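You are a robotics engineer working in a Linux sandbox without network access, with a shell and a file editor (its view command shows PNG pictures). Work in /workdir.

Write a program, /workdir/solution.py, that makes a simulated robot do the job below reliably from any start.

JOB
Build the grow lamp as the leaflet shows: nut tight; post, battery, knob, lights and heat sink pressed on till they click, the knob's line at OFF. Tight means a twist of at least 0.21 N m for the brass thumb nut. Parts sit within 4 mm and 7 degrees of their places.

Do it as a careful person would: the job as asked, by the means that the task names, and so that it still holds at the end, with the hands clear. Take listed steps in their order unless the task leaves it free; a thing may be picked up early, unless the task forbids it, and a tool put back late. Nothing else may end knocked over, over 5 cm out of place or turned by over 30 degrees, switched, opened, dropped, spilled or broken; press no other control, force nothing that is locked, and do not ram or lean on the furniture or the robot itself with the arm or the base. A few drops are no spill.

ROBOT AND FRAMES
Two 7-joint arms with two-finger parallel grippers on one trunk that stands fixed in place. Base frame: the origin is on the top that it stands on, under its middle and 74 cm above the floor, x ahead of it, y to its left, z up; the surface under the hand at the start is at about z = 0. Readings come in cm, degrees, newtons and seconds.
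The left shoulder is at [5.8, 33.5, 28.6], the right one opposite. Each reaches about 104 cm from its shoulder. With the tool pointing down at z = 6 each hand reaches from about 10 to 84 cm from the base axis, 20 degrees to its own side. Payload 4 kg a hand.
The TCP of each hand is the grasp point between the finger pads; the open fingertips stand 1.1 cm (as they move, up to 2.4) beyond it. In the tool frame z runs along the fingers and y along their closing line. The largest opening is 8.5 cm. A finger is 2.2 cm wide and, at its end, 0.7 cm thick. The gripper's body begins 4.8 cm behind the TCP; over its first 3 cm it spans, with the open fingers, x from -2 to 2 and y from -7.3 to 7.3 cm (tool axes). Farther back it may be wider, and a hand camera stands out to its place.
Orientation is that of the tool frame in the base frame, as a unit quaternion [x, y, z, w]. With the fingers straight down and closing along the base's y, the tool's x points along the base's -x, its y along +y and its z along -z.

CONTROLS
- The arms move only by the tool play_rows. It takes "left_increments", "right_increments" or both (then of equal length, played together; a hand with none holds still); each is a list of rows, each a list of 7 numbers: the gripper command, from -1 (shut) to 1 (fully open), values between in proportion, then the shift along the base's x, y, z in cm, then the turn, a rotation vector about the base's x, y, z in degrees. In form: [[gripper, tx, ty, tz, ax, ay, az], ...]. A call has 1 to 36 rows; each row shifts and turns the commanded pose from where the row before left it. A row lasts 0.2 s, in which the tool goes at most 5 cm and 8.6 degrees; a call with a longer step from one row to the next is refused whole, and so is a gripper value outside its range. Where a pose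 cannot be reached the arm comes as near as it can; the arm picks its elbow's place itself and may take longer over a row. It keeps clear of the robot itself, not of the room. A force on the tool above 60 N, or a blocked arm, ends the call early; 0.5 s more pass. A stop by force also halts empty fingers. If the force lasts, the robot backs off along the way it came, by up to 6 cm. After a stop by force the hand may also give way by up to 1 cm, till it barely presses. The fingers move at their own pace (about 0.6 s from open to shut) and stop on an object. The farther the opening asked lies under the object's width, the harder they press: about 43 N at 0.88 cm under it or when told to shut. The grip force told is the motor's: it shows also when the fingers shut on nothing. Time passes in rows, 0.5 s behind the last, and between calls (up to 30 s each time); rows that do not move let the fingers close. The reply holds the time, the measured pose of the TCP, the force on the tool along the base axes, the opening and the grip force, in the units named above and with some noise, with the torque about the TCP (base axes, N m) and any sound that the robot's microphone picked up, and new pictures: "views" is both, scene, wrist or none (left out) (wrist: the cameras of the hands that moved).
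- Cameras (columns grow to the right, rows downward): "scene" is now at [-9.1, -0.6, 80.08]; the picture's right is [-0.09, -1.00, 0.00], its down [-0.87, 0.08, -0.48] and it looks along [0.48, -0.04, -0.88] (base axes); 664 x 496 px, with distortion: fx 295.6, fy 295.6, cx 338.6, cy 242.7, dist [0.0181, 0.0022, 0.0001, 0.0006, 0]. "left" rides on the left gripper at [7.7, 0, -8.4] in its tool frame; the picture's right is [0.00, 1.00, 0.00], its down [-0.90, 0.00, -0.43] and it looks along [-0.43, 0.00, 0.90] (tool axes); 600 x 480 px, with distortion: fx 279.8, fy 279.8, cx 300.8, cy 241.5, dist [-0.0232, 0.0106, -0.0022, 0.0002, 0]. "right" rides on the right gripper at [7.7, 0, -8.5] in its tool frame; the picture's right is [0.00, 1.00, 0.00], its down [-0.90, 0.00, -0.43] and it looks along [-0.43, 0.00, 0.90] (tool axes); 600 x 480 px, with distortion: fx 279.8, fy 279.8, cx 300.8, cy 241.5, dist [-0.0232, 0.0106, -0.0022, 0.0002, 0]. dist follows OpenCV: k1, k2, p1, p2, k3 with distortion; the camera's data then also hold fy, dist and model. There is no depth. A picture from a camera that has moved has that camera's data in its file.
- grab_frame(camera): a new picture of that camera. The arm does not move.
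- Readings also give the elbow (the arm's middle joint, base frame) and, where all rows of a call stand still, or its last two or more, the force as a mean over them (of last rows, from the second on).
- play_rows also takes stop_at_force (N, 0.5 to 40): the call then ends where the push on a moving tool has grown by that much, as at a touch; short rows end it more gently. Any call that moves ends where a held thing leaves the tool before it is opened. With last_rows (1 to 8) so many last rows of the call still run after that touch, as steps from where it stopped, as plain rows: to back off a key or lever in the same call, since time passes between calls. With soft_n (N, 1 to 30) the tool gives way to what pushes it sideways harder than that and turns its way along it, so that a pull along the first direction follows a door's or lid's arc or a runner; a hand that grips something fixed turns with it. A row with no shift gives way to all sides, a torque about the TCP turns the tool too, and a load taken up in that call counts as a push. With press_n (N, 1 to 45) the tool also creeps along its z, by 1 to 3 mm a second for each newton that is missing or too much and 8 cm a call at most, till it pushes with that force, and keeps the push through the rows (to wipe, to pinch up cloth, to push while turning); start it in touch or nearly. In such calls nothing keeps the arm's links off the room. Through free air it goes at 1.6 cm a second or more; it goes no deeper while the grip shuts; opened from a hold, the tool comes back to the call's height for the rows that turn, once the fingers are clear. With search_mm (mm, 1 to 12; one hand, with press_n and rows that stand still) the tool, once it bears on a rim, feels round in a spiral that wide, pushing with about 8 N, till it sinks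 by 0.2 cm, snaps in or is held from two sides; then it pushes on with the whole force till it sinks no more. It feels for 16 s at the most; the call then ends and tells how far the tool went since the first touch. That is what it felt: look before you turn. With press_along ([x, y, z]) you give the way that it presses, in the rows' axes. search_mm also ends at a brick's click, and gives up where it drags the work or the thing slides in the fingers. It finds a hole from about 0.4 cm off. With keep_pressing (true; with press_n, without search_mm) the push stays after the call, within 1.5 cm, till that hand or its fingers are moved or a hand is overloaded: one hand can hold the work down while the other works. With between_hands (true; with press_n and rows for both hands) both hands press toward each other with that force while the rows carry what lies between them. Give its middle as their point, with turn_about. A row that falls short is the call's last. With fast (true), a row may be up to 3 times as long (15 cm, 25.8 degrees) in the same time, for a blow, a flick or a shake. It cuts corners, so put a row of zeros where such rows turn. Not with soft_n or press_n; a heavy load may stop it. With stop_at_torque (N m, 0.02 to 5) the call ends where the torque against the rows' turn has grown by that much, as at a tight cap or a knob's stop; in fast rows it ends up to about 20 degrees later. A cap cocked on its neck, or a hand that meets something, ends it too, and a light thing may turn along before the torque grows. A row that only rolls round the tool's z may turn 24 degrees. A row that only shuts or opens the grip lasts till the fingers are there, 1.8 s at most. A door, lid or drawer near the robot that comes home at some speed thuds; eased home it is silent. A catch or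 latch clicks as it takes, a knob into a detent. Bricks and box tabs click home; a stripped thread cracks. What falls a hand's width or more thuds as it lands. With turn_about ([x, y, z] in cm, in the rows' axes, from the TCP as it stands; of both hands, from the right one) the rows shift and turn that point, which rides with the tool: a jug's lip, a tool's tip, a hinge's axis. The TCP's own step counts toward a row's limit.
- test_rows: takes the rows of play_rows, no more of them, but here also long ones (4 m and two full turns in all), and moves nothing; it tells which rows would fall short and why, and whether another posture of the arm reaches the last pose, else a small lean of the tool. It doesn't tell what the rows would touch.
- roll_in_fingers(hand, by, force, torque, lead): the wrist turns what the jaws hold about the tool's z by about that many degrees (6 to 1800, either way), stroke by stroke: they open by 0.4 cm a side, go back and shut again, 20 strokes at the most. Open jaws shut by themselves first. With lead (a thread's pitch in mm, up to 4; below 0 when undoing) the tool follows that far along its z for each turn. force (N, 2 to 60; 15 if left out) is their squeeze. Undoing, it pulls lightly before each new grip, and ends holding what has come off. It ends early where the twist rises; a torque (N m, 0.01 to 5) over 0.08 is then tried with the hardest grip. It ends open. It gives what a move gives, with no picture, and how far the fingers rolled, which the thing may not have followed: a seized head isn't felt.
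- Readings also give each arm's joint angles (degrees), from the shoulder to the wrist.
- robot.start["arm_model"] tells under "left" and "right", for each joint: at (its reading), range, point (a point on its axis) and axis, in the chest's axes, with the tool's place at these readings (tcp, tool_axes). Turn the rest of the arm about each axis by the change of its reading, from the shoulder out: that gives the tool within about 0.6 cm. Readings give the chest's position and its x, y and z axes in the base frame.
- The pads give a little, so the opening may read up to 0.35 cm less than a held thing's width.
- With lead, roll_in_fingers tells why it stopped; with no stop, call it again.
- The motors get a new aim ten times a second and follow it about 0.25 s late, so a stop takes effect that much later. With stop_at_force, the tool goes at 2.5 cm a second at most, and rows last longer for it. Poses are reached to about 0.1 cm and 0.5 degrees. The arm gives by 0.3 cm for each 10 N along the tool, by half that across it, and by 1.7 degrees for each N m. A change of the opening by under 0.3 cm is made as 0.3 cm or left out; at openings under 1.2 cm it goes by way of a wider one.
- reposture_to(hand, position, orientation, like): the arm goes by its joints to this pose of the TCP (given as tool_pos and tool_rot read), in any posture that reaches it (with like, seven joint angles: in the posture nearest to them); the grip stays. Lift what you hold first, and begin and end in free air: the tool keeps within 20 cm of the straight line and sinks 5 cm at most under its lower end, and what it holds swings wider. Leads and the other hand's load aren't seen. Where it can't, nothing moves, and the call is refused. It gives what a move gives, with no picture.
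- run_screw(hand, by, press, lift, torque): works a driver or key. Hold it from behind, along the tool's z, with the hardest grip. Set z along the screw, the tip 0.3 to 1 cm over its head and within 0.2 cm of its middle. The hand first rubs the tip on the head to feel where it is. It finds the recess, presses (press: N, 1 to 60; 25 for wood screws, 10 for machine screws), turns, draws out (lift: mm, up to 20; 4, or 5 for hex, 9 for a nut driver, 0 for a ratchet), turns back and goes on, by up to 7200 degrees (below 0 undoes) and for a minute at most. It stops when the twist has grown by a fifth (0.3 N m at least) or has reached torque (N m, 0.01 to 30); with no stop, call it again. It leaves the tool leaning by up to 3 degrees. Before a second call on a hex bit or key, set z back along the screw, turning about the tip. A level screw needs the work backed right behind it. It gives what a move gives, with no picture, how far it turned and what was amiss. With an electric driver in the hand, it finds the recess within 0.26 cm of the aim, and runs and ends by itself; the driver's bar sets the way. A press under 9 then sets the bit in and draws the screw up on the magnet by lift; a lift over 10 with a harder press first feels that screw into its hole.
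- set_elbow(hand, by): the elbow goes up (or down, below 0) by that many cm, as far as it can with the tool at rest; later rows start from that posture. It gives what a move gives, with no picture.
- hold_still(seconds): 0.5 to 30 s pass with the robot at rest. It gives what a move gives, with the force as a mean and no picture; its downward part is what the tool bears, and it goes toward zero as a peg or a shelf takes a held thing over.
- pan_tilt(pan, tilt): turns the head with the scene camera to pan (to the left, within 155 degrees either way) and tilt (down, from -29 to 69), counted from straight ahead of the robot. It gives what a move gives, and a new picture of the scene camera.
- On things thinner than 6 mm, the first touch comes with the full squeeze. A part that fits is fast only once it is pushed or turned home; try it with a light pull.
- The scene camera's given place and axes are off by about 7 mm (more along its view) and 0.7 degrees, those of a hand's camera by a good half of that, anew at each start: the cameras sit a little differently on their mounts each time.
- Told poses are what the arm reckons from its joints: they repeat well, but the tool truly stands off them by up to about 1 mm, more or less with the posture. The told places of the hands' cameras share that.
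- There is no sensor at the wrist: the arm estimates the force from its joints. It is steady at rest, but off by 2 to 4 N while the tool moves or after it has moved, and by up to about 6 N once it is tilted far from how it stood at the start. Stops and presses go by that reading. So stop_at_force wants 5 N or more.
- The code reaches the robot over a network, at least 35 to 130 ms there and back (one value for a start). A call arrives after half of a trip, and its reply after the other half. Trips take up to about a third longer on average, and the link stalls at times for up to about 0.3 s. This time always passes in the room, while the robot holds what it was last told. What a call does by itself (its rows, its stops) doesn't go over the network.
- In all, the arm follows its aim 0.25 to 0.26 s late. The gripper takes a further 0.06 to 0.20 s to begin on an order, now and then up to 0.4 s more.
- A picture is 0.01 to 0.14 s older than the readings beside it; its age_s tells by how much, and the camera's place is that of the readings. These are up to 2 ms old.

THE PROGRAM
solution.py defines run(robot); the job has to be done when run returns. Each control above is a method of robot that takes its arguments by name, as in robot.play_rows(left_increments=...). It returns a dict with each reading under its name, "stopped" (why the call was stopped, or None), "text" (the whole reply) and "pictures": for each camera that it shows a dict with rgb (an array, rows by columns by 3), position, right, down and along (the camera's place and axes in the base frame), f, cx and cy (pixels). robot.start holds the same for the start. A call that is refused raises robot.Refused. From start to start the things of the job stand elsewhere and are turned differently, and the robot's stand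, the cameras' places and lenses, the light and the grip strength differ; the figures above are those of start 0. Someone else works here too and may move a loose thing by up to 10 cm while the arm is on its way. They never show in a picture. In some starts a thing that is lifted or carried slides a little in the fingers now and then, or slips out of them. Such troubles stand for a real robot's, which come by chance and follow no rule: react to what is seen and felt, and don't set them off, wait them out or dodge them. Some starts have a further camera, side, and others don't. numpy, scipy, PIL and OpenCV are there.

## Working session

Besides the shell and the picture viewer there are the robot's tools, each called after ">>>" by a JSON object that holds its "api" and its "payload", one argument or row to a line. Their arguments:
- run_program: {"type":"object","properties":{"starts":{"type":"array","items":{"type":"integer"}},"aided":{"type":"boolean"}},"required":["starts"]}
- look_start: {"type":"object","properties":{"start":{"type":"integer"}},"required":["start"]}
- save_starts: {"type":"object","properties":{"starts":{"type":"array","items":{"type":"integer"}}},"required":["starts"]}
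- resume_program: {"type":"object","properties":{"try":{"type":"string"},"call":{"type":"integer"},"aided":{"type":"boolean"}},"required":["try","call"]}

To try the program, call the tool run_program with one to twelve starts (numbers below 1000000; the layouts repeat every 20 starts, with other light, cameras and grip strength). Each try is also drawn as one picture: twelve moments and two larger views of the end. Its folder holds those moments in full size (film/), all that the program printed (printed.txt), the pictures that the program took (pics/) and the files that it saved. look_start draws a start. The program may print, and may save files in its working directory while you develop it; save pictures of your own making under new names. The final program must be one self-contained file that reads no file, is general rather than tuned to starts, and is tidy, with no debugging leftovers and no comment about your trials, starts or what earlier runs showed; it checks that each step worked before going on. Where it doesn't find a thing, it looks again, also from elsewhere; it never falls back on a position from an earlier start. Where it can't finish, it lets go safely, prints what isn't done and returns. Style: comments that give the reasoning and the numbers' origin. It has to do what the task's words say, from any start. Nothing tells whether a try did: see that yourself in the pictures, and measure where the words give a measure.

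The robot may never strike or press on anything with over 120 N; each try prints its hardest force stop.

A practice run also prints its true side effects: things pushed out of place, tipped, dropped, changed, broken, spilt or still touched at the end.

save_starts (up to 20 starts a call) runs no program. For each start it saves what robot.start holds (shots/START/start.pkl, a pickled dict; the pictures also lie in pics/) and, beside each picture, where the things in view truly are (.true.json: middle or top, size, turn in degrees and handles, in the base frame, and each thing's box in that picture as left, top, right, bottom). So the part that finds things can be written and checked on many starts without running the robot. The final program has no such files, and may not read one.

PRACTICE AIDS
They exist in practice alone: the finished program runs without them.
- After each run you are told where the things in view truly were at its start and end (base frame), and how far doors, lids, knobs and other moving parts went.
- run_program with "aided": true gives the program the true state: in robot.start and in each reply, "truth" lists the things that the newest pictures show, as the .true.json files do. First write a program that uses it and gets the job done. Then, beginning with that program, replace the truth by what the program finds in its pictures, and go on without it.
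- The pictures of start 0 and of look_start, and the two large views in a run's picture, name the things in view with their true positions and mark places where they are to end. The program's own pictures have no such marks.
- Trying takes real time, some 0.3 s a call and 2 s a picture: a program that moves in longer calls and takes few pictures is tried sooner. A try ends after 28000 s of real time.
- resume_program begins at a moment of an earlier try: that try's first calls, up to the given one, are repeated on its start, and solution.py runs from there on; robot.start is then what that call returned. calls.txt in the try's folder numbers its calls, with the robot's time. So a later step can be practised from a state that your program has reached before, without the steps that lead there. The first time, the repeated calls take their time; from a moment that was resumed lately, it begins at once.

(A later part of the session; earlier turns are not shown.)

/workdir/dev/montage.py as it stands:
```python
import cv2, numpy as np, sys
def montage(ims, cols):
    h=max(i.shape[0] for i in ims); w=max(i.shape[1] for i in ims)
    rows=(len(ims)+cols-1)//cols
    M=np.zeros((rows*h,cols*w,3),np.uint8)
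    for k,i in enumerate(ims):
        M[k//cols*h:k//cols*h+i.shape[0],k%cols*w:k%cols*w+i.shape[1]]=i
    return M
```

```bash
cd /workdir && ls runs runs/013_start0 && sed -n 60,220p runs/013_start0/log.txt | cut -c1-230
```

```text
runs:
002_start0
003_start0
004_start0
005_start0
006_start0
007_start0
008_start0
009_start0
010_start0
011_start0
011_start1
011_start2
011_start3
011_start4
011_start5
011_start6
011_start7
011_start8
011_start9
012_start1
012_start10
012_start11
012_start12
012_start13
012_start14
012_start15
012_start16
012_start17
012_start18
012_start19
012_start8
013_start0

runs/013_start0:
calls.txt
film
film.png
log.txt
pics
printed.txt
solution.py
[84 214]     play r {'press_n': 8}  [20.72, -8.06, 4.79] F [-5.4, 0.9, 8.1] w 2.8
[85 216]     play r {'press_n': 12, 'search_mm': 3} the right tool went since the first touch: [-0.03, 0.0, -0.73] | stopped in row 7 (right hand): it sank and bears again, or is held from two sides; the commanded pose is  [20.68,
[86 218]     play r {'press_n': 10}  [20.67, -8.07, 4.04] F [-3.0, -0.9, 9.1] w 2.8
[87 220]     play r {'press_n': 18}  [20.67, -8.07, 4.03] F [-3.6, -2.2, 17.5] w 2.8
[88 222]     play r {'press_n': 28} heard: snap [20.65, -8.1, 3.93] F [-3.9, -3.1, 27.7] w 2.8
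[91 225]   follow foot 1 ok [28.17 -2.56  2.28] y-117.4 t0.6 s0.75 T[28.3, -2.4, 2.3] y-117 t0
[91 225]   follow knob 1 ok [20.66 -8.25  2.29] y-117.4 t0.3 s0.77 T[20.6, -8.1, 2.1] y-117 t0
[91 225] DONE knob T[20.6, -8.1, 2.1] y-117 t0 cpu 50
[91 225] == PLAN post right direct cost 0.0 slant 0 open 3.0
[93 233]   follow post 1 ok [32.11 21.49  8.69] y-0.2 t0.3 s0.73 T[32.0, 21.5, 8.7] y-90 t0
[95 236]   follow post 1 ok [32.13 21.51  8.67] y-0.3 t0.5 s0.79 T[32.0, 21.5, 8.7] y-90 t0
[95 236]   follow post 2 ok [32.14 21.5   8.66] y-0.3 t0.5 s0.76 T[32.0, 21.5, 8.7] y-90 t0
[99 244]   held [37.55  2.19 14.89] y-118.1 t1.1 s0.66 tool [-0.05  0.04  6.83] T[37.5, 2.4, 14.9] y153 t1
[99 244]   follow foot 1 ok [28.38 -2.67  2.25] y-115.7 t0.6 s0.56 T[28.3, -2.4, 2.3] y-117 t0
[101 246]   held [34.41  3.86 13.79] y-115.9 t1.1 s0.71 tool [-0.06  0.05  6.88] T[34.4, 4.0, 13.9] y155 t1
[101 246]   follow foot 2 ok [28.34 -2.69  2.18] y-115.7 t0.4 s0.59 T[28.3, -2.4, 2.3] y-117 t0
[103 248]   held [34.36  3.83 13.75] y-115.9 t0.6 s0.71 tool [-0.06  0.06  6.88] T[34.3, 4.0, 13.8] y155 t1
[103 248]   follow foot 3 ok [28.33 -2.7   2.17] y-115.7 t0.1 s0.59 T[28.3, -2.4, 2.3] y-117 t0
[103 248]   lined [34.36  4.   16.25]
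[105 251]     play r {'press_n': 8}  [34.37, 4.05, 17.96] F [-2.3, 0.9, -0.4] w 1.2
[106 253]     play r {'press_n': 8}  [34.37, 4.02, 16.51] F [-2.8, -0.2, 0.6] w 1.2
[107 255]     play r {'press_n': 8}  [34.38, 4.03, 16.39] F [-3.9, -1.9, 8.1] w 1.2
[108 257]     play r {'press_n': 18}  [34.39, 4.05, 16.38] F [-5.2, -3.9, 17.1] w 1.2
[109 259]     play r {'press_n': 28}  [34.39, 4.1, 16.37] F [-7.3, -5.0, 27.8] w 1.2
[110 261]     play r {'press_n': 38}  [34.42, 4.22, 16.32] F [-8.9, -5.6, 37.1] w 1.25
[111 263]     play r {'press_n': 45} heard: snap [34.39, 4.08, 16.15] F [-8.3, -8.7, 42.8] w 1.25
[114 267]   follow foot 1 ok [28.35 -2.68  2.16] y-115.8 t0.0 s0.61 T[28.3, -2.4, 2.3] y-117 t0
[114 267]   follow post 1 ok [34.42  3.82  9.46] y-117.1 t0.1 s0.77 T[34.4, 4.0, 9.5] y153 t0
[114 267] DONE post T[34.4, 4.0, 9.5] y153 t0 cpu 51
[114 267] == PLAN head right direct cost 0.8 slant 0 open 4.5
[116 272]   follow head 1 ok [ 37.55 -31.04   1.41] y-90.2 t0.5 s0.90 T[37.5, -30.9, 1.4] y-90 t0
[118 275]   follow head 1 ok [ 37.6  -31.04   1.4 ] y-90.2 t0.4 s0.82 T[37.5, -30.9, 1.4] y-90 t0
[118 275]   follow head 2 ok [ 37.58 -31.06   1.38] y-90.2 t0.4 s0.84 T[37.5, -30.9, 1.4] y-90 t0
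[122 283]   held [34.24 -4.45 20.66] y-117.5 t0.3 s0.75 tool [-7.42  0.04  1.81] T[34.2, -4.3, 20.7] y-117 t1
[122 283]   follow post 1 ok [34.4   3.86  9.45] y-117.5 t0.2 s0.75 T[34.4, 4.0, 9.5] y153 t0
[124 285]   held [31.   -2.75 19.64] y-117.6 t0.4 s0.73 tool [-7.43  0.04  1.81] T[31.0, -2.6, 19.6] y-117 t1
[124 285]   follow post 2 ok [34.41  3.86  9.5 ] y-117.6 t0.2 s0.77 T[34.4, 4.0, 9.5] y153 t0
[124 285]   lined [34.34  3.93 16.53]
[126 288]     play r {'press_n': 8}  [34.38, 3.93, 18.2] F [-1.4, -0.7, -2.3] w 2.64
[127 290]     play r {'press_n': 8}  [34.36, 3.93, 16.53] F [-4.0, -3.2, 8.7] w 2.64
[128 292]     play r {'press_n': 8}  [34.36, 3.93, 16.53] F [-3.9, -2.7, 7.0] w 2.64
[131 296]   follow post 1 ok [34.4   3.81  9.54] y-117.2 t0.3 s0.62 T[34.4, 4.0, 9.5] y153 t0
[131 296]   follow head 1 ok [31.04 -2.74 14.51] y-117.3 t2.4 s0.86 T[31.0, -2.6, 14.5] y-117 t2
[131 296] DONE head T[31.0, -2.6, 14.5] y-117 t2 cpu 52
[131 296] == PLAN spacer right direct cost 1.5 slant 0 open 4.0
[133 302]   follow spacer 1 ok [22.   32.85  0.81] y-0.6 t0.3 s0.85 T[22.0, 33.0, 0.8] y-90 t0
[135 305]   follow spacer 1 ok [22.01 32.86  0.8 ] y-0.7 t0.2 s0.86 T[22.0, 33.0, 0.8] y-90 t0
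[135 305]   follow spacer 2 ok [21.99 32.84  0.76] y-0.7 t0.4 s0.87 T[22.0, 33.0, 0.8] y-90 t0
[139 313]   held [37.7   2.3  20.17] y18.7 t0.3 s0.77 tool [-0.06  0.1   2.23] T[37.6, 2.5, 20.2] y-71 t1
[139 313]   follow head 1 ok [31.07 -2.72 14.5 ] y-117.2 t2.4 s0.84 T[31.0, -2.6, 14.5] y-117 t2
[141 315]   held [34.4   3.83 19.13] y18.6 t0.5 s0.80 tool [-0.08  0.11  2.26] T[34.4, 4.1, 19.2] y-71 t1
[141 315]   follow head 2 ok [31.04 -2.74 14.48] y-117.2 t2.3 s0.85 T[31.0, -2.6, 14.5] y-117 t2
[141 315]   lined [34.34  3.95 18.43]
[143 318]     play r {'press_n': 8}  [34.34, 4.04, 18.31] F [-1.9, -0.8, 5.3] w 2.11
[144 320]     play r {'press_n': 8}  [34.34, 4.02, 18.3] F [-2.2, -0.5, 7.5] w 2.11
[147 324]   follow head 1 ok [31.04 -2.73 14.46] y-117.3 t2.8 s0.88 T[31.0, -2.6, 14.4] y-117 t3
[147 324]   follow spacer 1 ok [34.42  3.92 16.09] y18.7 t0.8 s0.72 T[34.4, 4.1, 16.2] y-71 t3
[147 324] DONE spacer T[34.4, 4.1, 16.2] y-71 t3 cpu 54
[147 324] == PLAN nut right direct cost 0.3 slant 0 open 4.8
[149 329]   follow nut 1 ok [22.12 26.86  1.09] y-0.3 t0.5 s0.88 T[22.0, 27.0, 1.1] y-90 t0
[151 333]   follow nut 1 ok [22.11 26.87  1.14] y-0.7 t0.4 s0.90 T[22.0, 27.0, 1.1] y-90 t0
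[151 333]   follow nut 2 ok [22.11 26.89  1.16] y-1.0 t0.2 s0.90 T[22.0, 27.0, 1.1] y-90 t0
[155 341]   held [37.96  3.09 20.46] y-11.5 t0.8 s0.80 tool [0.05 0.1  2.03] T[37.9, 3.2, 20.4] y-101 t0
[155 341]   follow head 1 ok [31.06 -2.72 14.41] y-117.3 t3.2 s0.81 T[31.0, -2.6, 14.4] y-117 t3
[157 343]   held [34.46  3.76 19.45] y-11.5 t0.8 s0.84 tool [0.05 0.1  2.02] T[34.4, 3.9, 19.4] y-101 t0
[157 343]   follow head 2 ok [31.05 -2.76 14.43] y-117.2 t2.6 s0.84 T[31.0, -2.6, 14.4] y-117 t3
[157 343]   lined [34.26  3.8  19.29]
[159 346]     play r {'press_n': 8}  [34.32, 3.85, 20.0] F [-1.5, -0.1, 7.1] w 3.01
[160 348]     play r {'press_n': 8}  [34.32, 3.86, 20.0] F [-1.5, -0.2, 7.2] w 3.01
[161 416]     roll r {'torque': 0.35} fingers rolled: 960.0 | strokes: 6 [34.38, 3.99, 19.7] F [-0.5, -1.6, -1.2] w 4.48
[162 477]     roll r {'torque': 0.35} fingers rolled: 720.0 | strokes: 5 [34.4, 3.95, 19.52] F [-1.1, -0.2, -1.5] w 4.48
[163 530]     roll r {'torque': 0.35} fingers rolled: 501.0 | strokes: 5 | stopped: the twist at the wrist rose to the torque asked for [34.38, 3.89, 19.4] F [-2.4, -0.7, 0.0] w 4.51
[166 533]   follow head 1 ok [30.95 -2.65 14.65] y-117.7 t6.0 s0.54 T[31.0, -2.6, 14.7] y-118 t0
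[166 533]   follow nut 1 ok [34.33  3.9  17.24] y-11.3 t0.8 s0.75 T[34.4, 4.0, 17.2] y-113 t0
[166 533] DONE nut T[34.4, 4.0, 17.2] y-113 t0 cpu 55
[166 533] == PLAN red light left direct cost 1.2 slant 0 open 4.4
[170 551]   follow red light 1 ok [ 21.62 -24.62   1.45] y-0.6 t1.0 s0.89 T[21.5, -24.5, 1.5] y-90 t0
[172 554]   follow red light 1 ok [ 21.57 -24.65   1.42] y-0.6 t1.1 s0.89 T[21.5, -24.5, 1.5] y-90 t0
[172 554]   follow red light 2 ok [ 21.61 -24.64   1.45] y-0.7 t1.1 s0.90 T[21.5, -24.5, 1.5] y-90 t0
[177 564]   held [28.5   0.22 18.26] y-118.3 t6.6 s0.64 tool [-0.16  0.1   2.6 ] T[28.4, -0.1, 18.5] y153 t6
[177 564]   follow head 1 ok [31.02 -2.55 14.85] y-117.7 t1.3 s0.90 T[31.0, -2.6, 14.7] y-118 t0
[179 566]   held [31.68 -1.5  17.2 ] y-117.3 t1.3 s0.68 tool [-0.16  0.11  2.6 ] T[31.5, -1.8, 17.5] y153 t3
[179 566]   follow head 2 ok [31.05 -2.53 14.79] y-117.7 t0.7 s0.83 T[31.0, -2.6, 14.7] y-118 t0
[179 566]   lined [31.74 -1.6  17.82]
[181 569]     play l {'press_n': 8}  [31.8, -1.52, 18.08] F [-2.4, 0.9, 8.4] w 2.59
[182 571]     play l {'press_n': 8}  [31.8, -1.52, 18.08] F [-2.5, 0.7, 8.4] w 2.59
[183 573]     play l {'press_n': 18}  [31.79, -1.51, 17.99] F [-3.0, 3.6, 16.9] w 2.59
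[184 575]     play l {'press_n': 28} heard: snap [31.76, -1.5, 17.57] F [-4.5, 8.5, 27.7] w 2.59
[187 579]   follow head 1 ok [31.07 -2.54 14.78] y-117.6 t0.5 s0.84 T[31.0, -2.6, 14.7] y-118 t0
[187 579]   follow red light 1 ok [31.65 -1.42 15.15] y-117.5 t1.0 s0.79 T[31.6, -1.5, 15.2] y153 t1
[187 579] DONE red light T[31.6, -1.5, 15.2] y153 t1 cpu 57
[187 579] == PLAN blue light left direct cost 0.8 slant 0 open 4.4
[189 585]   follow blue light 1 ok [ 21.61 -31.12   1.46] y-2.0 t1.0 s0.88 T[21.5, -31.0, 1.5] y-90 t0
[191 588]   follow blue light 1 ok [ 21.61 -31.16   1.49] y-2.0 t1.0 s0.86 T[21.5, -31.0, 1.5] y-90 t0
[191 588]   follow blue light 2 ok [ 21.63 -31.15   1.51] y-2.2 t1.0 s0.87 T[21.5, -31.0, 1.5] y-90 t0
[195 597]   held [26.8  -3.   17.99] y-118.1 t1.6 s0.63 tool [-0.2   0.1   2.56] T[26.7, -3.2, 18.2] y154 t2
[195 597]   follow head 1 ok [31.04 -2.55 14.8 ] y-117.6 t0.7 s0.82 T[31.0, -2.6, 14.7] y-118 t0
[197 599]   held [29.93 -4.76 17.03] y-117.9 t1.5 s0.58 tool [-0.28  0.11  2.67] T[29.8, -5.0, 17.3] y154 t3
[197 599]   follow head 2 ok [31.05 -2.55 14.78] y-117.7 t0.6 s0.82 T[31.0, -2.6, 14.7] y-118 t0
[199 601]   held [29.96 -4.79 17.08] y-117.4 t0.3 s0.57 tool [-0.31  0.1   2.7 ] T[29.8, -5.1, 17.4] y154 t3
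[199 601]   follow head 3 ok [31.06 -2.55 14.78] y-117.7 t0.4 s0.82 T[31.0, -2.6, 14.7] y-118 t0
[199 601]   lined [29.85 -5.08 17.94]
[201 604]     play l {'press_n': 8}  [29.97, -4.98, 18.31] F [-0.4, 2.3, 6.5] w 2.59
[202 606]     play l {'press_n': 8}  [29.97, -4.98, 18.31] F [-0.5, 2.4, 6.6] w 2.59
[203 607]     play l {'press_n': 18}  [29.96, -4.99, 18.3] F [-2.1, 5.8, 18.8] w 2.59
[204 609]     play l {'press_n': 28}  [29.95, -4.99, 18.27] F [-3.6, 8.7, 29.0] w 2.59
[209 618]     play l {'press_n': 10}  [29.85, -4.85, 19.39] F [-1.0, 1.0, 9.5] w 0.0
[210 620]     play l {'press_n': 22}  [29.88, -4.88, 19.15] F [-3.5, 3.1, 22.1] w 0.0
[211 622]     play l {'press_n': 32} heard: snap [29.82, -4.86, 18.66] F [-3.5, 6.7, 31.3] w 0.0
[213 624]   follow head 1 ok [31.02 -2.56 14.86] y-117.6 t0.5 s0.77 T[31.0, -2.6, 14.7] y-118 t0
[213 624]   follow blue light 1 ok [29.83 -4.82 15.1 ] y-117.3 t0.7 s0.70 T[29.8, -4.9, 15.2] y154 t0
[213 624] DONE blue light T[29.8, -4.9, 15.2] y154 t0 cpu 60
[213 624] == PLAN white light left direct cost 1.4 slant 0 open 4.4
[214 629]     play l {} left hand out of reach, approached as far as the arm can: row 18 (row 18: the arm would meet the other arm; short by 1.6 cm and 4.0 degrees) [19.41, -35.66, 8.38] F [-1.6, -0.2, -3.5] w 4.45
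[214 629]   MOVE ENDED [ 18.6  -36.91   7.93] [ 19.41 -35.66   8.38] [ 75.9  68.2 -12.3  31.8  11.2  80.5 -62.7]
[215 630]     play l {} left hand out of reach, approached as far as the arm can: row 1 (row 1: the arm would meet the other arm; short by 3.7 cm and 0.0 degrees) [19.48, -35.68, 8.47] F [-1.5, -0.3, -1.6] w 4.45
[215 630]   MOVE ENDED [ 19.41 -35.66  27.  ] [ 19.48 -35.68   8.47] [ 75.7  68.1 -12.3  31.9  11.2  80.4 -62.5]
[216 631]     repo l {}  [19.54, -35.69, 8.54] F [0.4, -1.3, -1.5] w 4.45
[217 632]     play l {} left hand out of reach, approached as far as the arm can: row 3 (row 3: the arm would meet the other arm; short by 1.4 cm and 4.0 degrees) [19.36, -35.85, 8.37] F [-1.1, -0.9, -2.7] w 4.45
[217 632]   MOVE ENDED [ 18.6  -36.91   7.93] [ 19.36 -35.85   8.37] [ 78.7  67.9  -0.3  31.5  -0.1  80.4 -59.6]
[218 633]     play l {} left hand out of reach, approached as far as the arm can: row 1 (row 1: the arm would meet the other arm; short by 3.7 cm and 0.0 degrees) [19.37, -35.84, 8.38] F [-1.1, -1.1, -2.7] w 4.45
[218 633]   MOVE ENDED [ 19.36 -35.85  27.  ] [ 19.37 -35.84   8.38] [ 78.7  67.8  -0.3  31.5  -0.1  80.4 -59.5]
[219 634]     repo l {}  [19.37, -35.85, 8.39] F [-1.1, -1.2, -2.8] w 4.45
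[220 635]     play l {} left hand out of reach, approached as far as the arm can: row 3 (row 3: the arm would meet the other arm; short by 1.4 cm and 4.0 degrees) [19.37, -35.84, 8.38] F [-1.0, -1.2, -2.8] w 4.45
[220 635]   MOVE ENDED [ 18.6  -36.91   7.93] [ 19.37 -35.84   8.38] [ 78.7  67.8  -0.3  31.5  -0.1  80.4 -59.5]
[220 635] !! SETBACK in route the arm did not get there
[220 635] == PLAN white light left direct cost 1.4 slant 0 open 4.4
[221 637]     play l {} left hand out of reach, approached as far as the arm can: row 3 (row 3: the arm would meet the other arm; short by 1.4 cm and 4.0 degrees) [19.37, -35.85, 8.38] F [-1.1, -1.2, -2.8] w 4.45
[221 637]   MOVE ENDED [ 18.6  -36.91   7.93] [ 19.37 -35.85   8.38] [ 78.7  67.8  -0.3  31.5  -0.1  80.4 -59.5]
[222 637]     play l {} left hand out of reach, approached as far as the arm can: row 1 (row 1: the arm would meet the other arm; short by 3.7 cm and 0.0 degrees) [19.37, -35.85, 8.38] F [-1.2, -1.1, -2.8] w 4.45
[222 637]   MOVE ENDED [ 19.37 -35.85  27.  ] [ 19.37 -35.85   8.38] [ 78.7  67.8  -0.3  31.5  -0.1  80.4 -59.5]
[223 638]     repo l {}  [19.37, -35.85, 8.38] F [-1.1, -1.3, -2.7] w 4.45
[224 639]     play l {} left hand out of reach, approached as far as the arm can: row 3 (row 3: the arm would meet the other arm; short by 1.4 cm and 4.0 degrees) [19.37, -35.84, 8.38] F [-1.1, -1.3, -2.7] w 4.45
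[224 639]   MOVE ENDED [ 18.6  -36.91   7.93] [ 19.37 -35.84   8.38] [ 78.7  67.8  -0.3  31.5  -0.1  80.4 -59.5]
[225 640]     play l {} left hand out of reach, approached as far as the arm can: row 1 (row 1: the arm would meet the other arm; short by 3.7 cm and 0.0 degrees) [19.37, -35.84, 8.38] F [-1.0, -1.2, -2.7] w 4.45
[225 640]   MOVE ENDED [ 19.37 -35.84  27.  ] [ 19.37 -35.84   8.38] [ 78.7  67.8  -0.3  31.5  -0.1  80.4 -59.5]
[226 641]     repo l {}  [19.37, -35.84, 8.38] F [-1.0, -1.1, -2.7] w 4.45
[227 642]     play l {} left hand out of reach, approached as far as the arm can: row 3 (row 3: the arm would meet the other arm; short by 1.4 cm and 4.0 degrees) [19.37, -35.84, 8.38] F [-1.0, -1.3, -2.7] w 4.45
[227 642]   MOVE ENDED [ 18.6  -36.91   7.93] [ 19.37 -35.84   8.38] [ 78.7  67.8  -0.3  31.5  -0.1  80.4 -59.5]
[227 642] !! SETBACK in route the arm did not get there
[227 642] == PLAN white light left direct cost 1.4 slant 0 open 4.4
[228 643]     play l {} left hand out of reach, approached as far as the arm can: row 3 (row 3: the arm would meet the other arm; short by 1.4 cm and 4.0 degrees) [19.37, -35.84, 8.38] F [-1.1, -1.1, -2.7] w 4.45
[228 643]   MOVE ENDED [ 18.6  -36.91   7.93] [ 19.37 -35.84   8.38] [ 78.7  67.8  -0.3  31.5  -0.1  80.4 -59.5]
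[229 644]     play l {} left hand out of reach, approached as far as the arm can: row 1 (row 1: the arm would meet the other arm; short by 3.7 cm and 0.0 degrees) [19.37, -35.84, 8.38] F [-1.0, -1.2, -2.7] w 4.45
[229 644]   MOVE ENDED [ 19.37 -35.84  27.  ] [ 19.37 -35.84   8.38] [ 78.7  67.8  -0.3  31.5  -0.1  80.4 -59.5]
[230 645]     repo l {}  [19.37, -35.84, 8.38] F [-1.1, -1.1, -2.7] w 4.45
[231 646]     play l {} left hand out of reach, approached as far as the arm can: row 3 (row 3: the arm would meet the other arm; short by 1.4 cm and 4.0 degrees) [19.37, -35.84, 8.38] F [-1.1, -1.1, -2.7] w 4.45
[231 646]   MOVE ENDED [ 18.6  -36.91   7.93] [ 19.37 -35.84   8.38] [ 78.7  67.8  -0.3  31.5  -0.1  80.4 -59.5]
[232 647]     play l {} left hand out of reach, approached as far as the arm can: row 1 (row 1: the arm would meet the other arm; short by 3.7 cm and 0.0 degrees) [19.37, -35.84, 8.38] F [-1.1, -1.2, -2.7] w 4.45
[232 647]   MOVE ENDED [ 19.37 -35.84  27.  ] [ 19.37 -35.84   8.38] [ 78.7  67.8  -0.3  31.5  -0.1  80.4 -59.5]
[233 648]     repo l {}  [19.37, -35.84, 8.38] F [-1.1, -1.2, -2.7] w 4.45
[234 649]     play l {} left hand out of reach, approached as far as the arm can: row 3 (row 3: the arm would meet the other arm; short by 1.4 cm and 4.0 degrees) [19.37, -35.85, 8.38] F [-1.0, -1.1, -2.8] w 4.45
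[234 649]   MOVE ENDED [ 18.6  -36.91   7.93] [ 19.37 -35.85   8.38] [ 78.7  67.8  -0.3  31.5  -0.1  80.4 -59.5]
[234 649] !! SETBACK in route the arm did not get there
[234 649] == PLAN white light left direct cost 1.4 slant 0 open 4.4
[235 650]     play l {} left hand out of reach, approached as far as the arm can: row 3 (row 3: the arm would meet the other arm; short by 1.4 cm and 4.0 degrees) [19.37, -35.84, 8.38] F [-1.0, -1.2, -2.7] w 4.45
[235 650]   MOVE ENDED [ 18.6  -36.91   7.93] [ 19.37 -35.84   8.38] [ 78.7  67.8  -0.3  31.5  -0.1  80.4 -59.5]
[236 651]     play l {} left hand out of reach, approached as far as the arm can: row 1 (row 1: the arm would meet the other arm; short by 3.7 cm and 0.0 degrees) [19.37, -35.84, 8.38] F [-1.0, -1.2, -2.6] w 4.45
[236 651]   MOVE ENDED [ 19.37 -35.84  27.  ] [ 19.37 -35.84   8.38] [ 78.7  67.8  -0.3  31.5  -0.1  80.4 -59.5]
[237 652]     repo l {}  [19.37, -35.84, 8.38] F [-1.1, -1.2, -2.7] w 4.45
[238 653]     play l {} left hand out of reach, approached as far as the arm can: row 3 (row 3: the arm would meet the other arm; short by 1.4 cm and 4.0 degrees) [19.37, -35.85, 8.38] F [-1.0, -1.2, -2.7] w 4.45
```

```bash
cd /workdir && cat dev/lib.py dev/t5.py dev/t3.py dev/s3.py; nproc; free -m; df -h . | tail -1
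```

```text
import sys, glob, pickle, os
sys.path.insert(0,'/workdir/dev')
from montage import montage
for _f in sorted(glob.glob('/workdir/src/*.py')): exec(compile(open(_f).read(),_f,'exec'))
np.set_printoptions(precision=2,suppress=True,linewidth=160)
class FakeArm0:
    def __init__(s,side,x=np.zeros(6)):
        s.side=side
        a=np.radians(25.45)
        s.told_mount=frame([7.638,-0.027,-8.542],turn([-.03,0,.06])@np.c_[[0,1,0],[-np.cos(a),0,-np.sin(a)],[-np.sin(a),0,np.cos(a)]])
        s.mount=s.told_mount@frame(x[:3],turn(x[3:]))
def overlay(view,bodies,scale=3,box=None,gam=1.,pad=15):
    pts=[]
    for b in bodies:
        i=view.shown(b)
        if not len(i): continue
        T=inverse(view.camera)@view.place(b); Q=apply(T,b.shape.edges[0][i]); pts.append(view.pixels(Q))
    pts=np.vstack(pts) if pts else np.array([[0,0],[599,479.]])
    if box is None: box=np.r_[np.maximum(pts.min(0)-pad,0),np.minimum(pts.max(0)+pad,[600,480])].astype(int)
    im=(255*(view.lens["rgb"][box[1]:box[3],box[0]:box[2],::-1]/255)**gam).astype(np.uint8)
    if scale>20: scale=scale/max(im.shape[:2])
    im=cv2.resize(im,None,fx=scale,fy=scale,interpolation=cv2.INTER_CUBIC)
    for p in (pts-box[:2]+.5)*scale-.5: cv2.circle(im,tuple((p*8).round().astype(int)),8,(255,0,255),-1,cv2.LINE_AA,3)
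    return im[::-1,::-1].copy()
def dimfit(build,p0,poses,viewsets,sig,reaches=(3,2,2,1.5,1.2,1.2,1,1),free=None,in_hand=False,psig=.1):
    """fit dimensions (dict) and poses (one per view set)"""
    p=dict(p0); names=free or list(p); poses=list(poses); start=list(poses)
    for reach in reaches:
        sh=build(**p); dP=[]
        for n in names:
            s2=build(**{**p,n:p[n]+1e-6}); dP.append((s2.edges[0]-sh.edges[0])/1e-6 if len(s2.edges[0])==len(sh.edges[0]) else (sh.edges[0]-build(**{**p,n:p[n]-1e-6}).edges[0])/1e-6)
        m=len(names); N=m+6*len(poses); pr=np.r_[np.full(m,1/psig**2),np.tile(1/np.maximum(sig,1e-4)**2,len(poses))]
        H=np.diag(pr); b=-pr*np.r_[[p[n]-p0[n] for n in names],np.concatenate([np.r_[a[:3,3]-s[:3,3],turn_of(a[:3,:3]@s[:3,:3].T)] for a,s in zip(poses,start)])]
        for k,views in enumerate(viewsets):
            body=Body(sh,poses[k],in_hand)
            for v in views:
                i=v.shown(body)
                if not len(i): continue
                g,Q,r=v.pull(body,i,reach); R=(inverse(v.camera)@v.place(body))[:3,:3]
                J=np.zeros((len(r),N)); J[:,m+6*k:m+6*k+6]=pose_rows(v,body,g,Q)
                for j,d in enumerate(dP): J[:,j]=(g*(d[i]@R.T)).sum(1)
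                H+=J.T@J; b+=J.T@r
        x=np.linalg.solve(H,b)
        for j,n in enumerate(names): p[n]+=x[j]
        poses=[nudged(T,x[m+6*k:m+6*k+6]) for k,T in enumerate(poses)]
    sd=np.sqrt(np.diag(np.linalg.inv(H)))
    print(' '.join(f'{n}={p[n]:.3f}({sd[j]*1000:.0f})' for j,n in enumerate(names)))
    sh=build(**p); bodies=[Body(sh,T,in_hand) for T in poses]
    for b,vs in zip(bodies,viewsets): print('  pose',b.pose[:3,3],turn_of(b.pose[:3,:3]),'score %.2f'%agreement(b,vs,[v.shown(b) for v in vs]))
    return p,bodies

class FakeArm(FakeArm0):
    def __init__(s,side,x=np.zeros(6)):
        FakeArm0.__init__(s,side); s.correction=frame(x[:3],turn(x[3:])); s.__dict__.pop('mount',None)
FakeArm0.__init__=(lambda f:lambda s,side:(setattr(s,'side',side),setattr(s,'told_mount',frame([7.638,-0.027,-8.542],turn([-.03,0,.06])@np.c_[[0,1,0],[-np.cos(np.radians(25.45)),0,-np.sin(np.radians(25.45))],[-np.sin(np.radians(25.45)),0,np.cos(np.radians(25.45))]])))and None)(None)
FakeArm.mount=property(lambda s:s.told_mount@s.correction)
def survey_log(k):
    L=pickle.load(open(sorted(glob.glob(f'/workdir/runs/01[12]_start{k}/log.pkl'))[-1],'rb'))
    arms={s:FakeArm(s) for s in ('right','left')}
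    views=[View(arms['right' if i<7 else 'left'],r) for i,r in enumerate(L[1:])]
    for s,a in arms.items():
        Ms=[inverse(frame(r[s+'_tool_pos'],Rotation.from_quat(r[s+'_tool_rot']).as_matrix()))@told_camera(r['pictures'][s]) for r in L if s in r['pictures']]
        a.told_mount=nudged(Ms[0],np.mean([offset(Ms[0],M) for M in Ms],0))
    truth={}
    for r in L: truth.update({t['name']:t for t in r['truth']})
    return L,arms,views,truth
NAMES={'foot':'lamp foot','saucer':'clay saucer','head':'white lamp head','spacer':'black spacer','battery':'green battery','knob':'timer knob','post':'square lamp post','nut':'brass thumb nut','red light':'red plug-in light','blue light':'blue plug-in light','white light':'white plug-in light','heat sink':'black heat sink','leaflet':'grow lamp leaflet','yellow tray':'yellow lamp tray','grey tray':'grey lamp tray'}
def true_pose(name,truth):
    t=truth[NAMES[name]]; R=turn(t['yaw']*Z); p=np.r_[t['centre'][:2],t['foot_top_z'][0]]
    if name=='head': p=p-7.425*R[:,0]
    if name=='leaflet': p=p-9.65*R[:,1]
    return frame(p,R)
from lib import *
import time
class Rb: pass
def scene_of(k):
    r=pickle.load(open(f'shots/{k}/start.pkl','rb')); L=pickle.load(open(sorted(glob.glob(f'/workdir/runs/01[12]_start{k}/log.pkl'))[-1],'rb')); truth={}
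    for x in L: truth.update({t['name']:t for t in x['truth']})
    rb=Rb(); rb.start=L[0]; arms=[Arm(rb,s) for s in ('right','left')]; sc=Scene()
    for n in NAMES:
        T=true_pose(n,truth); t=truth[NAMES[n]]
        if t['tilt']>45: R=turn(t['yaw']*Z)@turn(ON_SIDE); T=frame(np.array(t['centre'])-R@KINDS[n].shape.middle,R)
        sc.put(n,Body(KINDS[n].shape,T))
    return arms,sc
if __name__=='__main__':
  for k in map(int,sys.argv[1:]):
    arms,sc=scene_of(k); out=[]; t0=time.time()
    for st in STEPS:
        t=time.time(); seat=sc.seat(st); b=sc.things[st.part]
        p=plan_move(arms,b,st.holds,shifted(seat,(st.proud or 0)*Z),st.period,sc.others(st.part)+[TABLE,TRUNK],(0,) if st.part=='nut' else LEANS)
        out.append(f"{st.part[:4]}:{p.arm.side[0]}{slant(b.pose@p.grasp):.0f}/{apply(p.grasp,(0,0,fingertip(p.hold.width)))[2]-p.hold.low:.1f}{'n'*(p.opening<p.hold.width+1)}/{p.cost:.1f}" if p else st.part+':NONE')
        sc.put(st.part,Body(b.shape,seat))
    print(k,*out,f'{time.time()-t0:.0f}s',flush=True)
from lib import *
import time
out=open(f'view/t3_{sys.argv[1]}.txt','w')
for k in map(int,sys.argv[1:]):
    L,arms,views,truth=survey_log(k); B={}
    def box(x0,x1,y0,y1):
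        def ground(step):
            P=np.mgrid[x0:x1:step,y0:y1:step,0:1].reshape(3,-1).T
            for n,b in B.items():
                q=apply(inverse(b.pose),P)
                if 'tray' in n: P[(np.abs(q[:,:2])<[12.5,14.5]).all(1),2]=.4
                elif n=='foot': P[(np.abs(q[:,:2])<[11.5,7]).all(1),2]=1.2
                elif n=='leaflet': P=P[q[:,1]<0]
                else:
                    near=np.linalg.norm(q-b.shape.middle,axis=1)<b.shape.radius+2; near[near]=b.shape.gap(q[near]+.5*b.pose[2,:3])<.3; P=P[~near]
            return P
        return ground
    for n in ['foot','yellow tray','grey tray','leaflet','post','saucer','head','heat sink','battery','knob','nut','red light','blue light','white light','spacer']:
        t=time.time(); g={'foot':box(15,50,-25,15),'yellow tray':box(20,45,5,45),'grey tray':box(20,45,-55,-15),'leaflet':box(45,70,-25,15)}.get(n) or box(8,56,-62,55)
        if n=='post': h=apply(B['yellow tray'].pose,(*HOLDER,0)); g=box(h[0]-.8,h[0]+.8,h[1]-.8,h[1]+.8)
        F=search(KINDS[n],views[:4]+views[7:11] if n in('foot','leaflet') else views,g); t=time.time()-t
        F.sort(key=lambda b:-b.score)
        if not F: print(k,n,'NONE',file=out); continue
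        if n=='foot':
            for a in arms.values(): calibrate(a,F[0],[v for v in views if v.arm is a])
            F[0]=appraise(F[0],views[:4]+views[7:11],[.5,.5,.01,.01,.01,2])
        B[n]=F[0]; T=true_pose(n,truth); c=np.array(truth[NAMES[n]]['centre'])
        for v in views: v.blockers=list(B.values())
        d=lambda b: np.linalg.norm((middle_of(b)-c)[:2]) if n!='leaflet' else np.linalg.norm(offset(T,b.pose)[:2])
        per=KINDS[n].period or (n=='knob')*360
        print(k,f'{n:12s} {t:.1f}s',' '.join(f'{b.score:.2f}@{d(b):.1f}/{angle_between(b.pose[:3,2],Z):.0f}'+(f'/{wrap(offset(T,b.pose)[5],per):.0f}' if per else '') for b in F[:4]),file=out,flush=True)
import re,collections
D=collections.defaultdict(list)
for l in open('view/t3_0.txt').readlines()+open('view/t3_10.txt').readlines():
    m=re.match(r'(\d+) (.{12}) \S+ (.*)',l)
    if not m: print(l); continue
    c=[[float(x) for x in re.split('[@/]',t)] for t in m[3].split()]
    b=c[0]; bad=b[1]>.4 or b[2]>3 or (len(b)>3 and abs(b[3])>5)
    riv=max([x[0] for x in c[1:] if x[1]>.4 or abs(x[2]-b[2])>20 or (len(x)>3 and abs(x[3])>20)],default=0)
    D[m[2]].append((b[0],riv/b[0]))
    if bad or riv>.93*b[0]: print(l.strip())
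for n,v in D.items(): print(n,'min %.2f'%min(x[0] for x in v),'rival %.2f'%max(x[1] for x in v))
2
               total        used        free      shared  buff/cache   available
Mem:            3984         282        3781          13          89        3702
Swap:              0           0           0
/dev/vda        252G  2.3G   79G   3% /
```

```bash
cd /workdir && tail -5 runs/013_start0/log.txt | cut -c1-200; cat runs/013_start0/printed.txt | tail -12 | cut -c1-200; ls runs/013_start0/pics | wc -l; ls runs/013_start0/pics | head -6; du -sh runs/013_start0 runs/012_start1; ls -la runs/012_start1; cat runs/013_start0/pics/$(ls runs/013_start0/pics | grep json | sed -n 20p); head -5 runs/013_start0/calls.txt | cut -c1-250
```

```text
[281 694]   MOVE ENDED [ 19.37 -35.84  27.  ] [ 19.37 -35.84   8.38] [ 78.7  67.8  -0.3  31.5  -0.1  80.4 -59.5]
[282 694]     repo l {}  [19.37, -35.84, 8.38] F [-1.1, -1.2, -2.7] w 4.45
[283 696]     play l {} left hand out of reach, approached as far as the arm can: row 3 (row 3: the arm would meet the other arm; short by 1.4 cm and 4.0 degrees) [19.37, -35.85, 8.38] F [-1.2, -1.1, 
[283 696]   MOVE ENDED [ 18.6  -36.91   7.93] [ 19.37 -35.85   8.38] [ 78.7  67.8  -0.3  31.5  -0.1  80.4 -59.5]
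[283 696] !! SETBACK in route the arm did not get there
white light: the arm did not get there
white light: the arm did not get there
white light: the arm did not get there
white light: the arm did not get there
white light: the arm did not get there
white light: the arm did not get there
white light: the arm did not get there
white light: the arm did not get there
white light: the arm did not get there
white light: the arm did not get there
Stopped: the white light would not go on.
Not done: white light, heat sink
130
000_left.json
000_left.png
000_right.json
000_right.png
000_scene.json
000_scene.png
28M	runs/013_start0
27M	runs/012_start1
total 16700
drwxr-xr-x  4 agent agent     4096 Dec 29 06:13 .
drwxr-xr-x 34 agent agent     4096 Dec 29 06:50 ..
-rw-r--r--  1 agent agent      844 Jan  1  1970 calls.txt
drwxr-xr-x  2 agent agent     4096 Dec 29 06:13 film
-rw-r--r--  1 agent agent  1462447 Jan  1  1970 film.png
-rw-r--r--  1 agent agent 15584549 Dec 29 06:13 log.pkl
-rw-r--r--  1 agent agent     3140 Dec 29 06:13 log.txt
drwxr-xr-x  2 agent agent     4096 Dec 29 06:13 pics
-rw-r--r--  1 agent agent        0 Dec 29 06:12 printed.txt
-rw-r--r--  1 agent agent    24148 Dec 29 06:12 solution.py
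{"position": [37.43, -1.39, 13.55], "right": [0.7401, -0.6725, -0.0076], "down": [-0.6006, -0.6662, 0.4421], "along": [-0.3025, -0.3227, -0.8969], "f": 279.8, "cx": 300.8, "cy": 241.5, "fy": 279.8, "dist": [-0.0232, 0.0106, -0.0022, 0.0002, 0], "model": "radial", "age_s": 0.054}1 5.3 s play_rows
2 13.1 s play_rows
3 13.8 s play_rows
4 14.6 s play_rows
5 18.0 s play_rows
```

View /workdir/runs/013_start0/film.png

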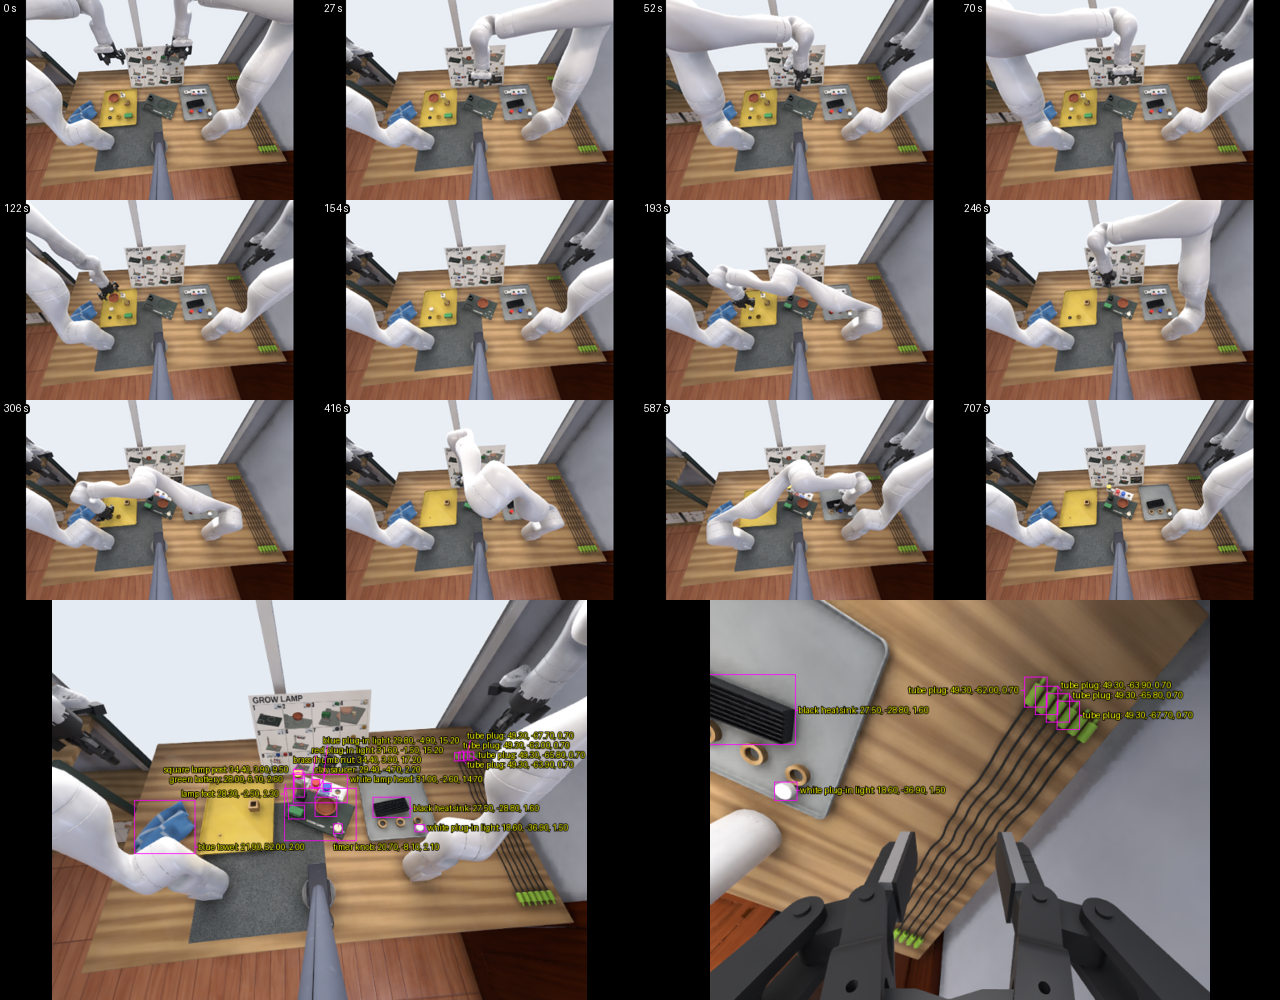

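```bash
cd /workdir && ls runs/013_start0/pics | grep png | tr '\n' ' '; sed -n 1,60p runs/013_start0/log.txt | grep -E "calib|follow foot|held|lined|DONE|search foot" | cut -c1-150
```

```text
000_left.png 000_right.png 000_scene.png 006_right.png 008_right.png 011_right.png 014_right.png 017_right.png 019_right.png 022_right.png 027_left.png 029_left.png 032_left.png 035_left.png 040_left.png 043_left.png 046_left.png 052_left.png 054_left.png 059_left.png 062_left.png 064_left.png 071_left.png 077_right.png 079_right.png 084_right.png 086_right.png 093_right.png 095_right.png 098_right.png 103_right.png 105_right.png 116_right.png 119_right.png 121_right.png 125_right.png 128_right.png 130_right.png 142_right.png 144_right.png 147_right.png 151_right.png 153_right.png 161_right.png 163_right.png 165_right.png 170_right.png 172_right.png 179_right.png 181_right.png 183_right.png 188_right.png 190_right.png 202_right.png 206_left.png 208_left.png 214_left.png 216_left.png 224_left.png 226_left.png 229_left.png 233_left.png 235_left.png 237_left.png 252_left.png [33 84] search foot 8 [28.22 -2.36  2.07] y-116.9 t0.9 s0.52 T[28.2, -2.4, 2.3] y-117 t0
[33 84] calib right 0.73 [ 0.42  0.04  0.76  0.15 -0.39 -0.07]
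[33 84] calib left 0.64 [-0.14 -0.3  -0.01 -0.48 -0.41 -0.08]
[43 135]   held [32.21 -7.23  4.12] y2.2 t0.8 s0.85 tool [-0.    0.13  1.11] T[31.9, -7.2, 4.0] y-88 t1
[43 135]   follow foot 1 ok [28.3  -2.46  2.23] y-116.9 t1.6 s0.52 T[28.2, -2.4, 2.3] y-117 t0
[45 137]   held [29.62 -4.85  3.33] y2.0 t1.4 s0.87 tool [0.   0.14 1.11] T[29.3, -4.8, 3.2] y-88 t1
[45 137]   follow foot 2 ok [28.37 -2.53  2.37] y-116.9 t1.7 s0.43 T[28.2, -2.4, 2.3] y-117 t0
[47 139]   held [29.62 -4.85  3.53] y2.3 t1.8 s0.86 tool [0.01 0.14 1.1 ] T[29.3, -4.8, 3.4] y-88 t2
[47 139]   follow foot 3 ok [28.35 -2.55  2.27] y-117.1 t1.9 s0.43 T[28.2, -2.4, 2.3] y-117 t0
[47 139]   lined [29.51 -4.77  3.35]
[53 147]   follow foot 1 ok [28.43 -2.55  2.19] y-117.0 t1.3 s0.52 T[28.2, -2.4, 2.3] y-117 t0
[53 147] DONE saucer T[29.3, -4.7, 2.2] y-88 t0 cpu 47
[63 176]   held [25.02  7.48  4.87] y62.7 t2.3 s0.85 tool [-0.11  0.06  2.21] T[25.0, 7.7, 5.0] y-117 t1
[63 176]   follow foot 1 ok [28.29 -2.47  2.32] y-117.4 t0.6 s0.58 T[28.2, -2.4, 2.3] y-117 t0
[65 179]   held [28.05  6.01  4.24] y62.4 t0.7 s0.84 tool [-0.11  0.09  2.22] T[28.0, 6.3, 4.4] y-117 t1
[65 179]   follow foot 2 ok [28.18 -2.55  2.2 ] y-117.9 t1.0 s0.70 T[28.2, -2.4, 2.3] y-117 t0
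[65 179]   lined [27.85  6.14  4.66]
[71 187]   follow foot 1 ok [28.18 -2.66  2.15] y-117.7 t0.9 s0.68 T[28.2, -2.4, 2.3] y-117 t0
[71 187] DONE battery T[27.9, 6.2, 2.6] y-117 t0 cpu 48
[79 206]   held [22.02 -5.15  4.66] y-118.1 t0.9 s0.74 tool [-0.14  0.09  1.95] T[22.1, -5.1, 4.8] y-118 t0
[79 206]   follow foot 1 ok [28.14 -2.49  2.29] y-117.2 t0.8 s0.81 T[28.2, -2.4, 2.3] y-117 t0
[81 209]   held [20.6  -8.14  3.95] y-116.9 t0.9 s0.79 tool [-0.13  0.1   1.96] T[20.7, -8.1, 4.0] y-117 t1
[81 209]   follow foot 2 ok [28.14 -2.52  2.29] y-117.3 t0.6 s0.75 T[28.2, -2.4, 2.3] y-117 t0
[81 209]   lined [20.75 -8.1   4.  ]
```

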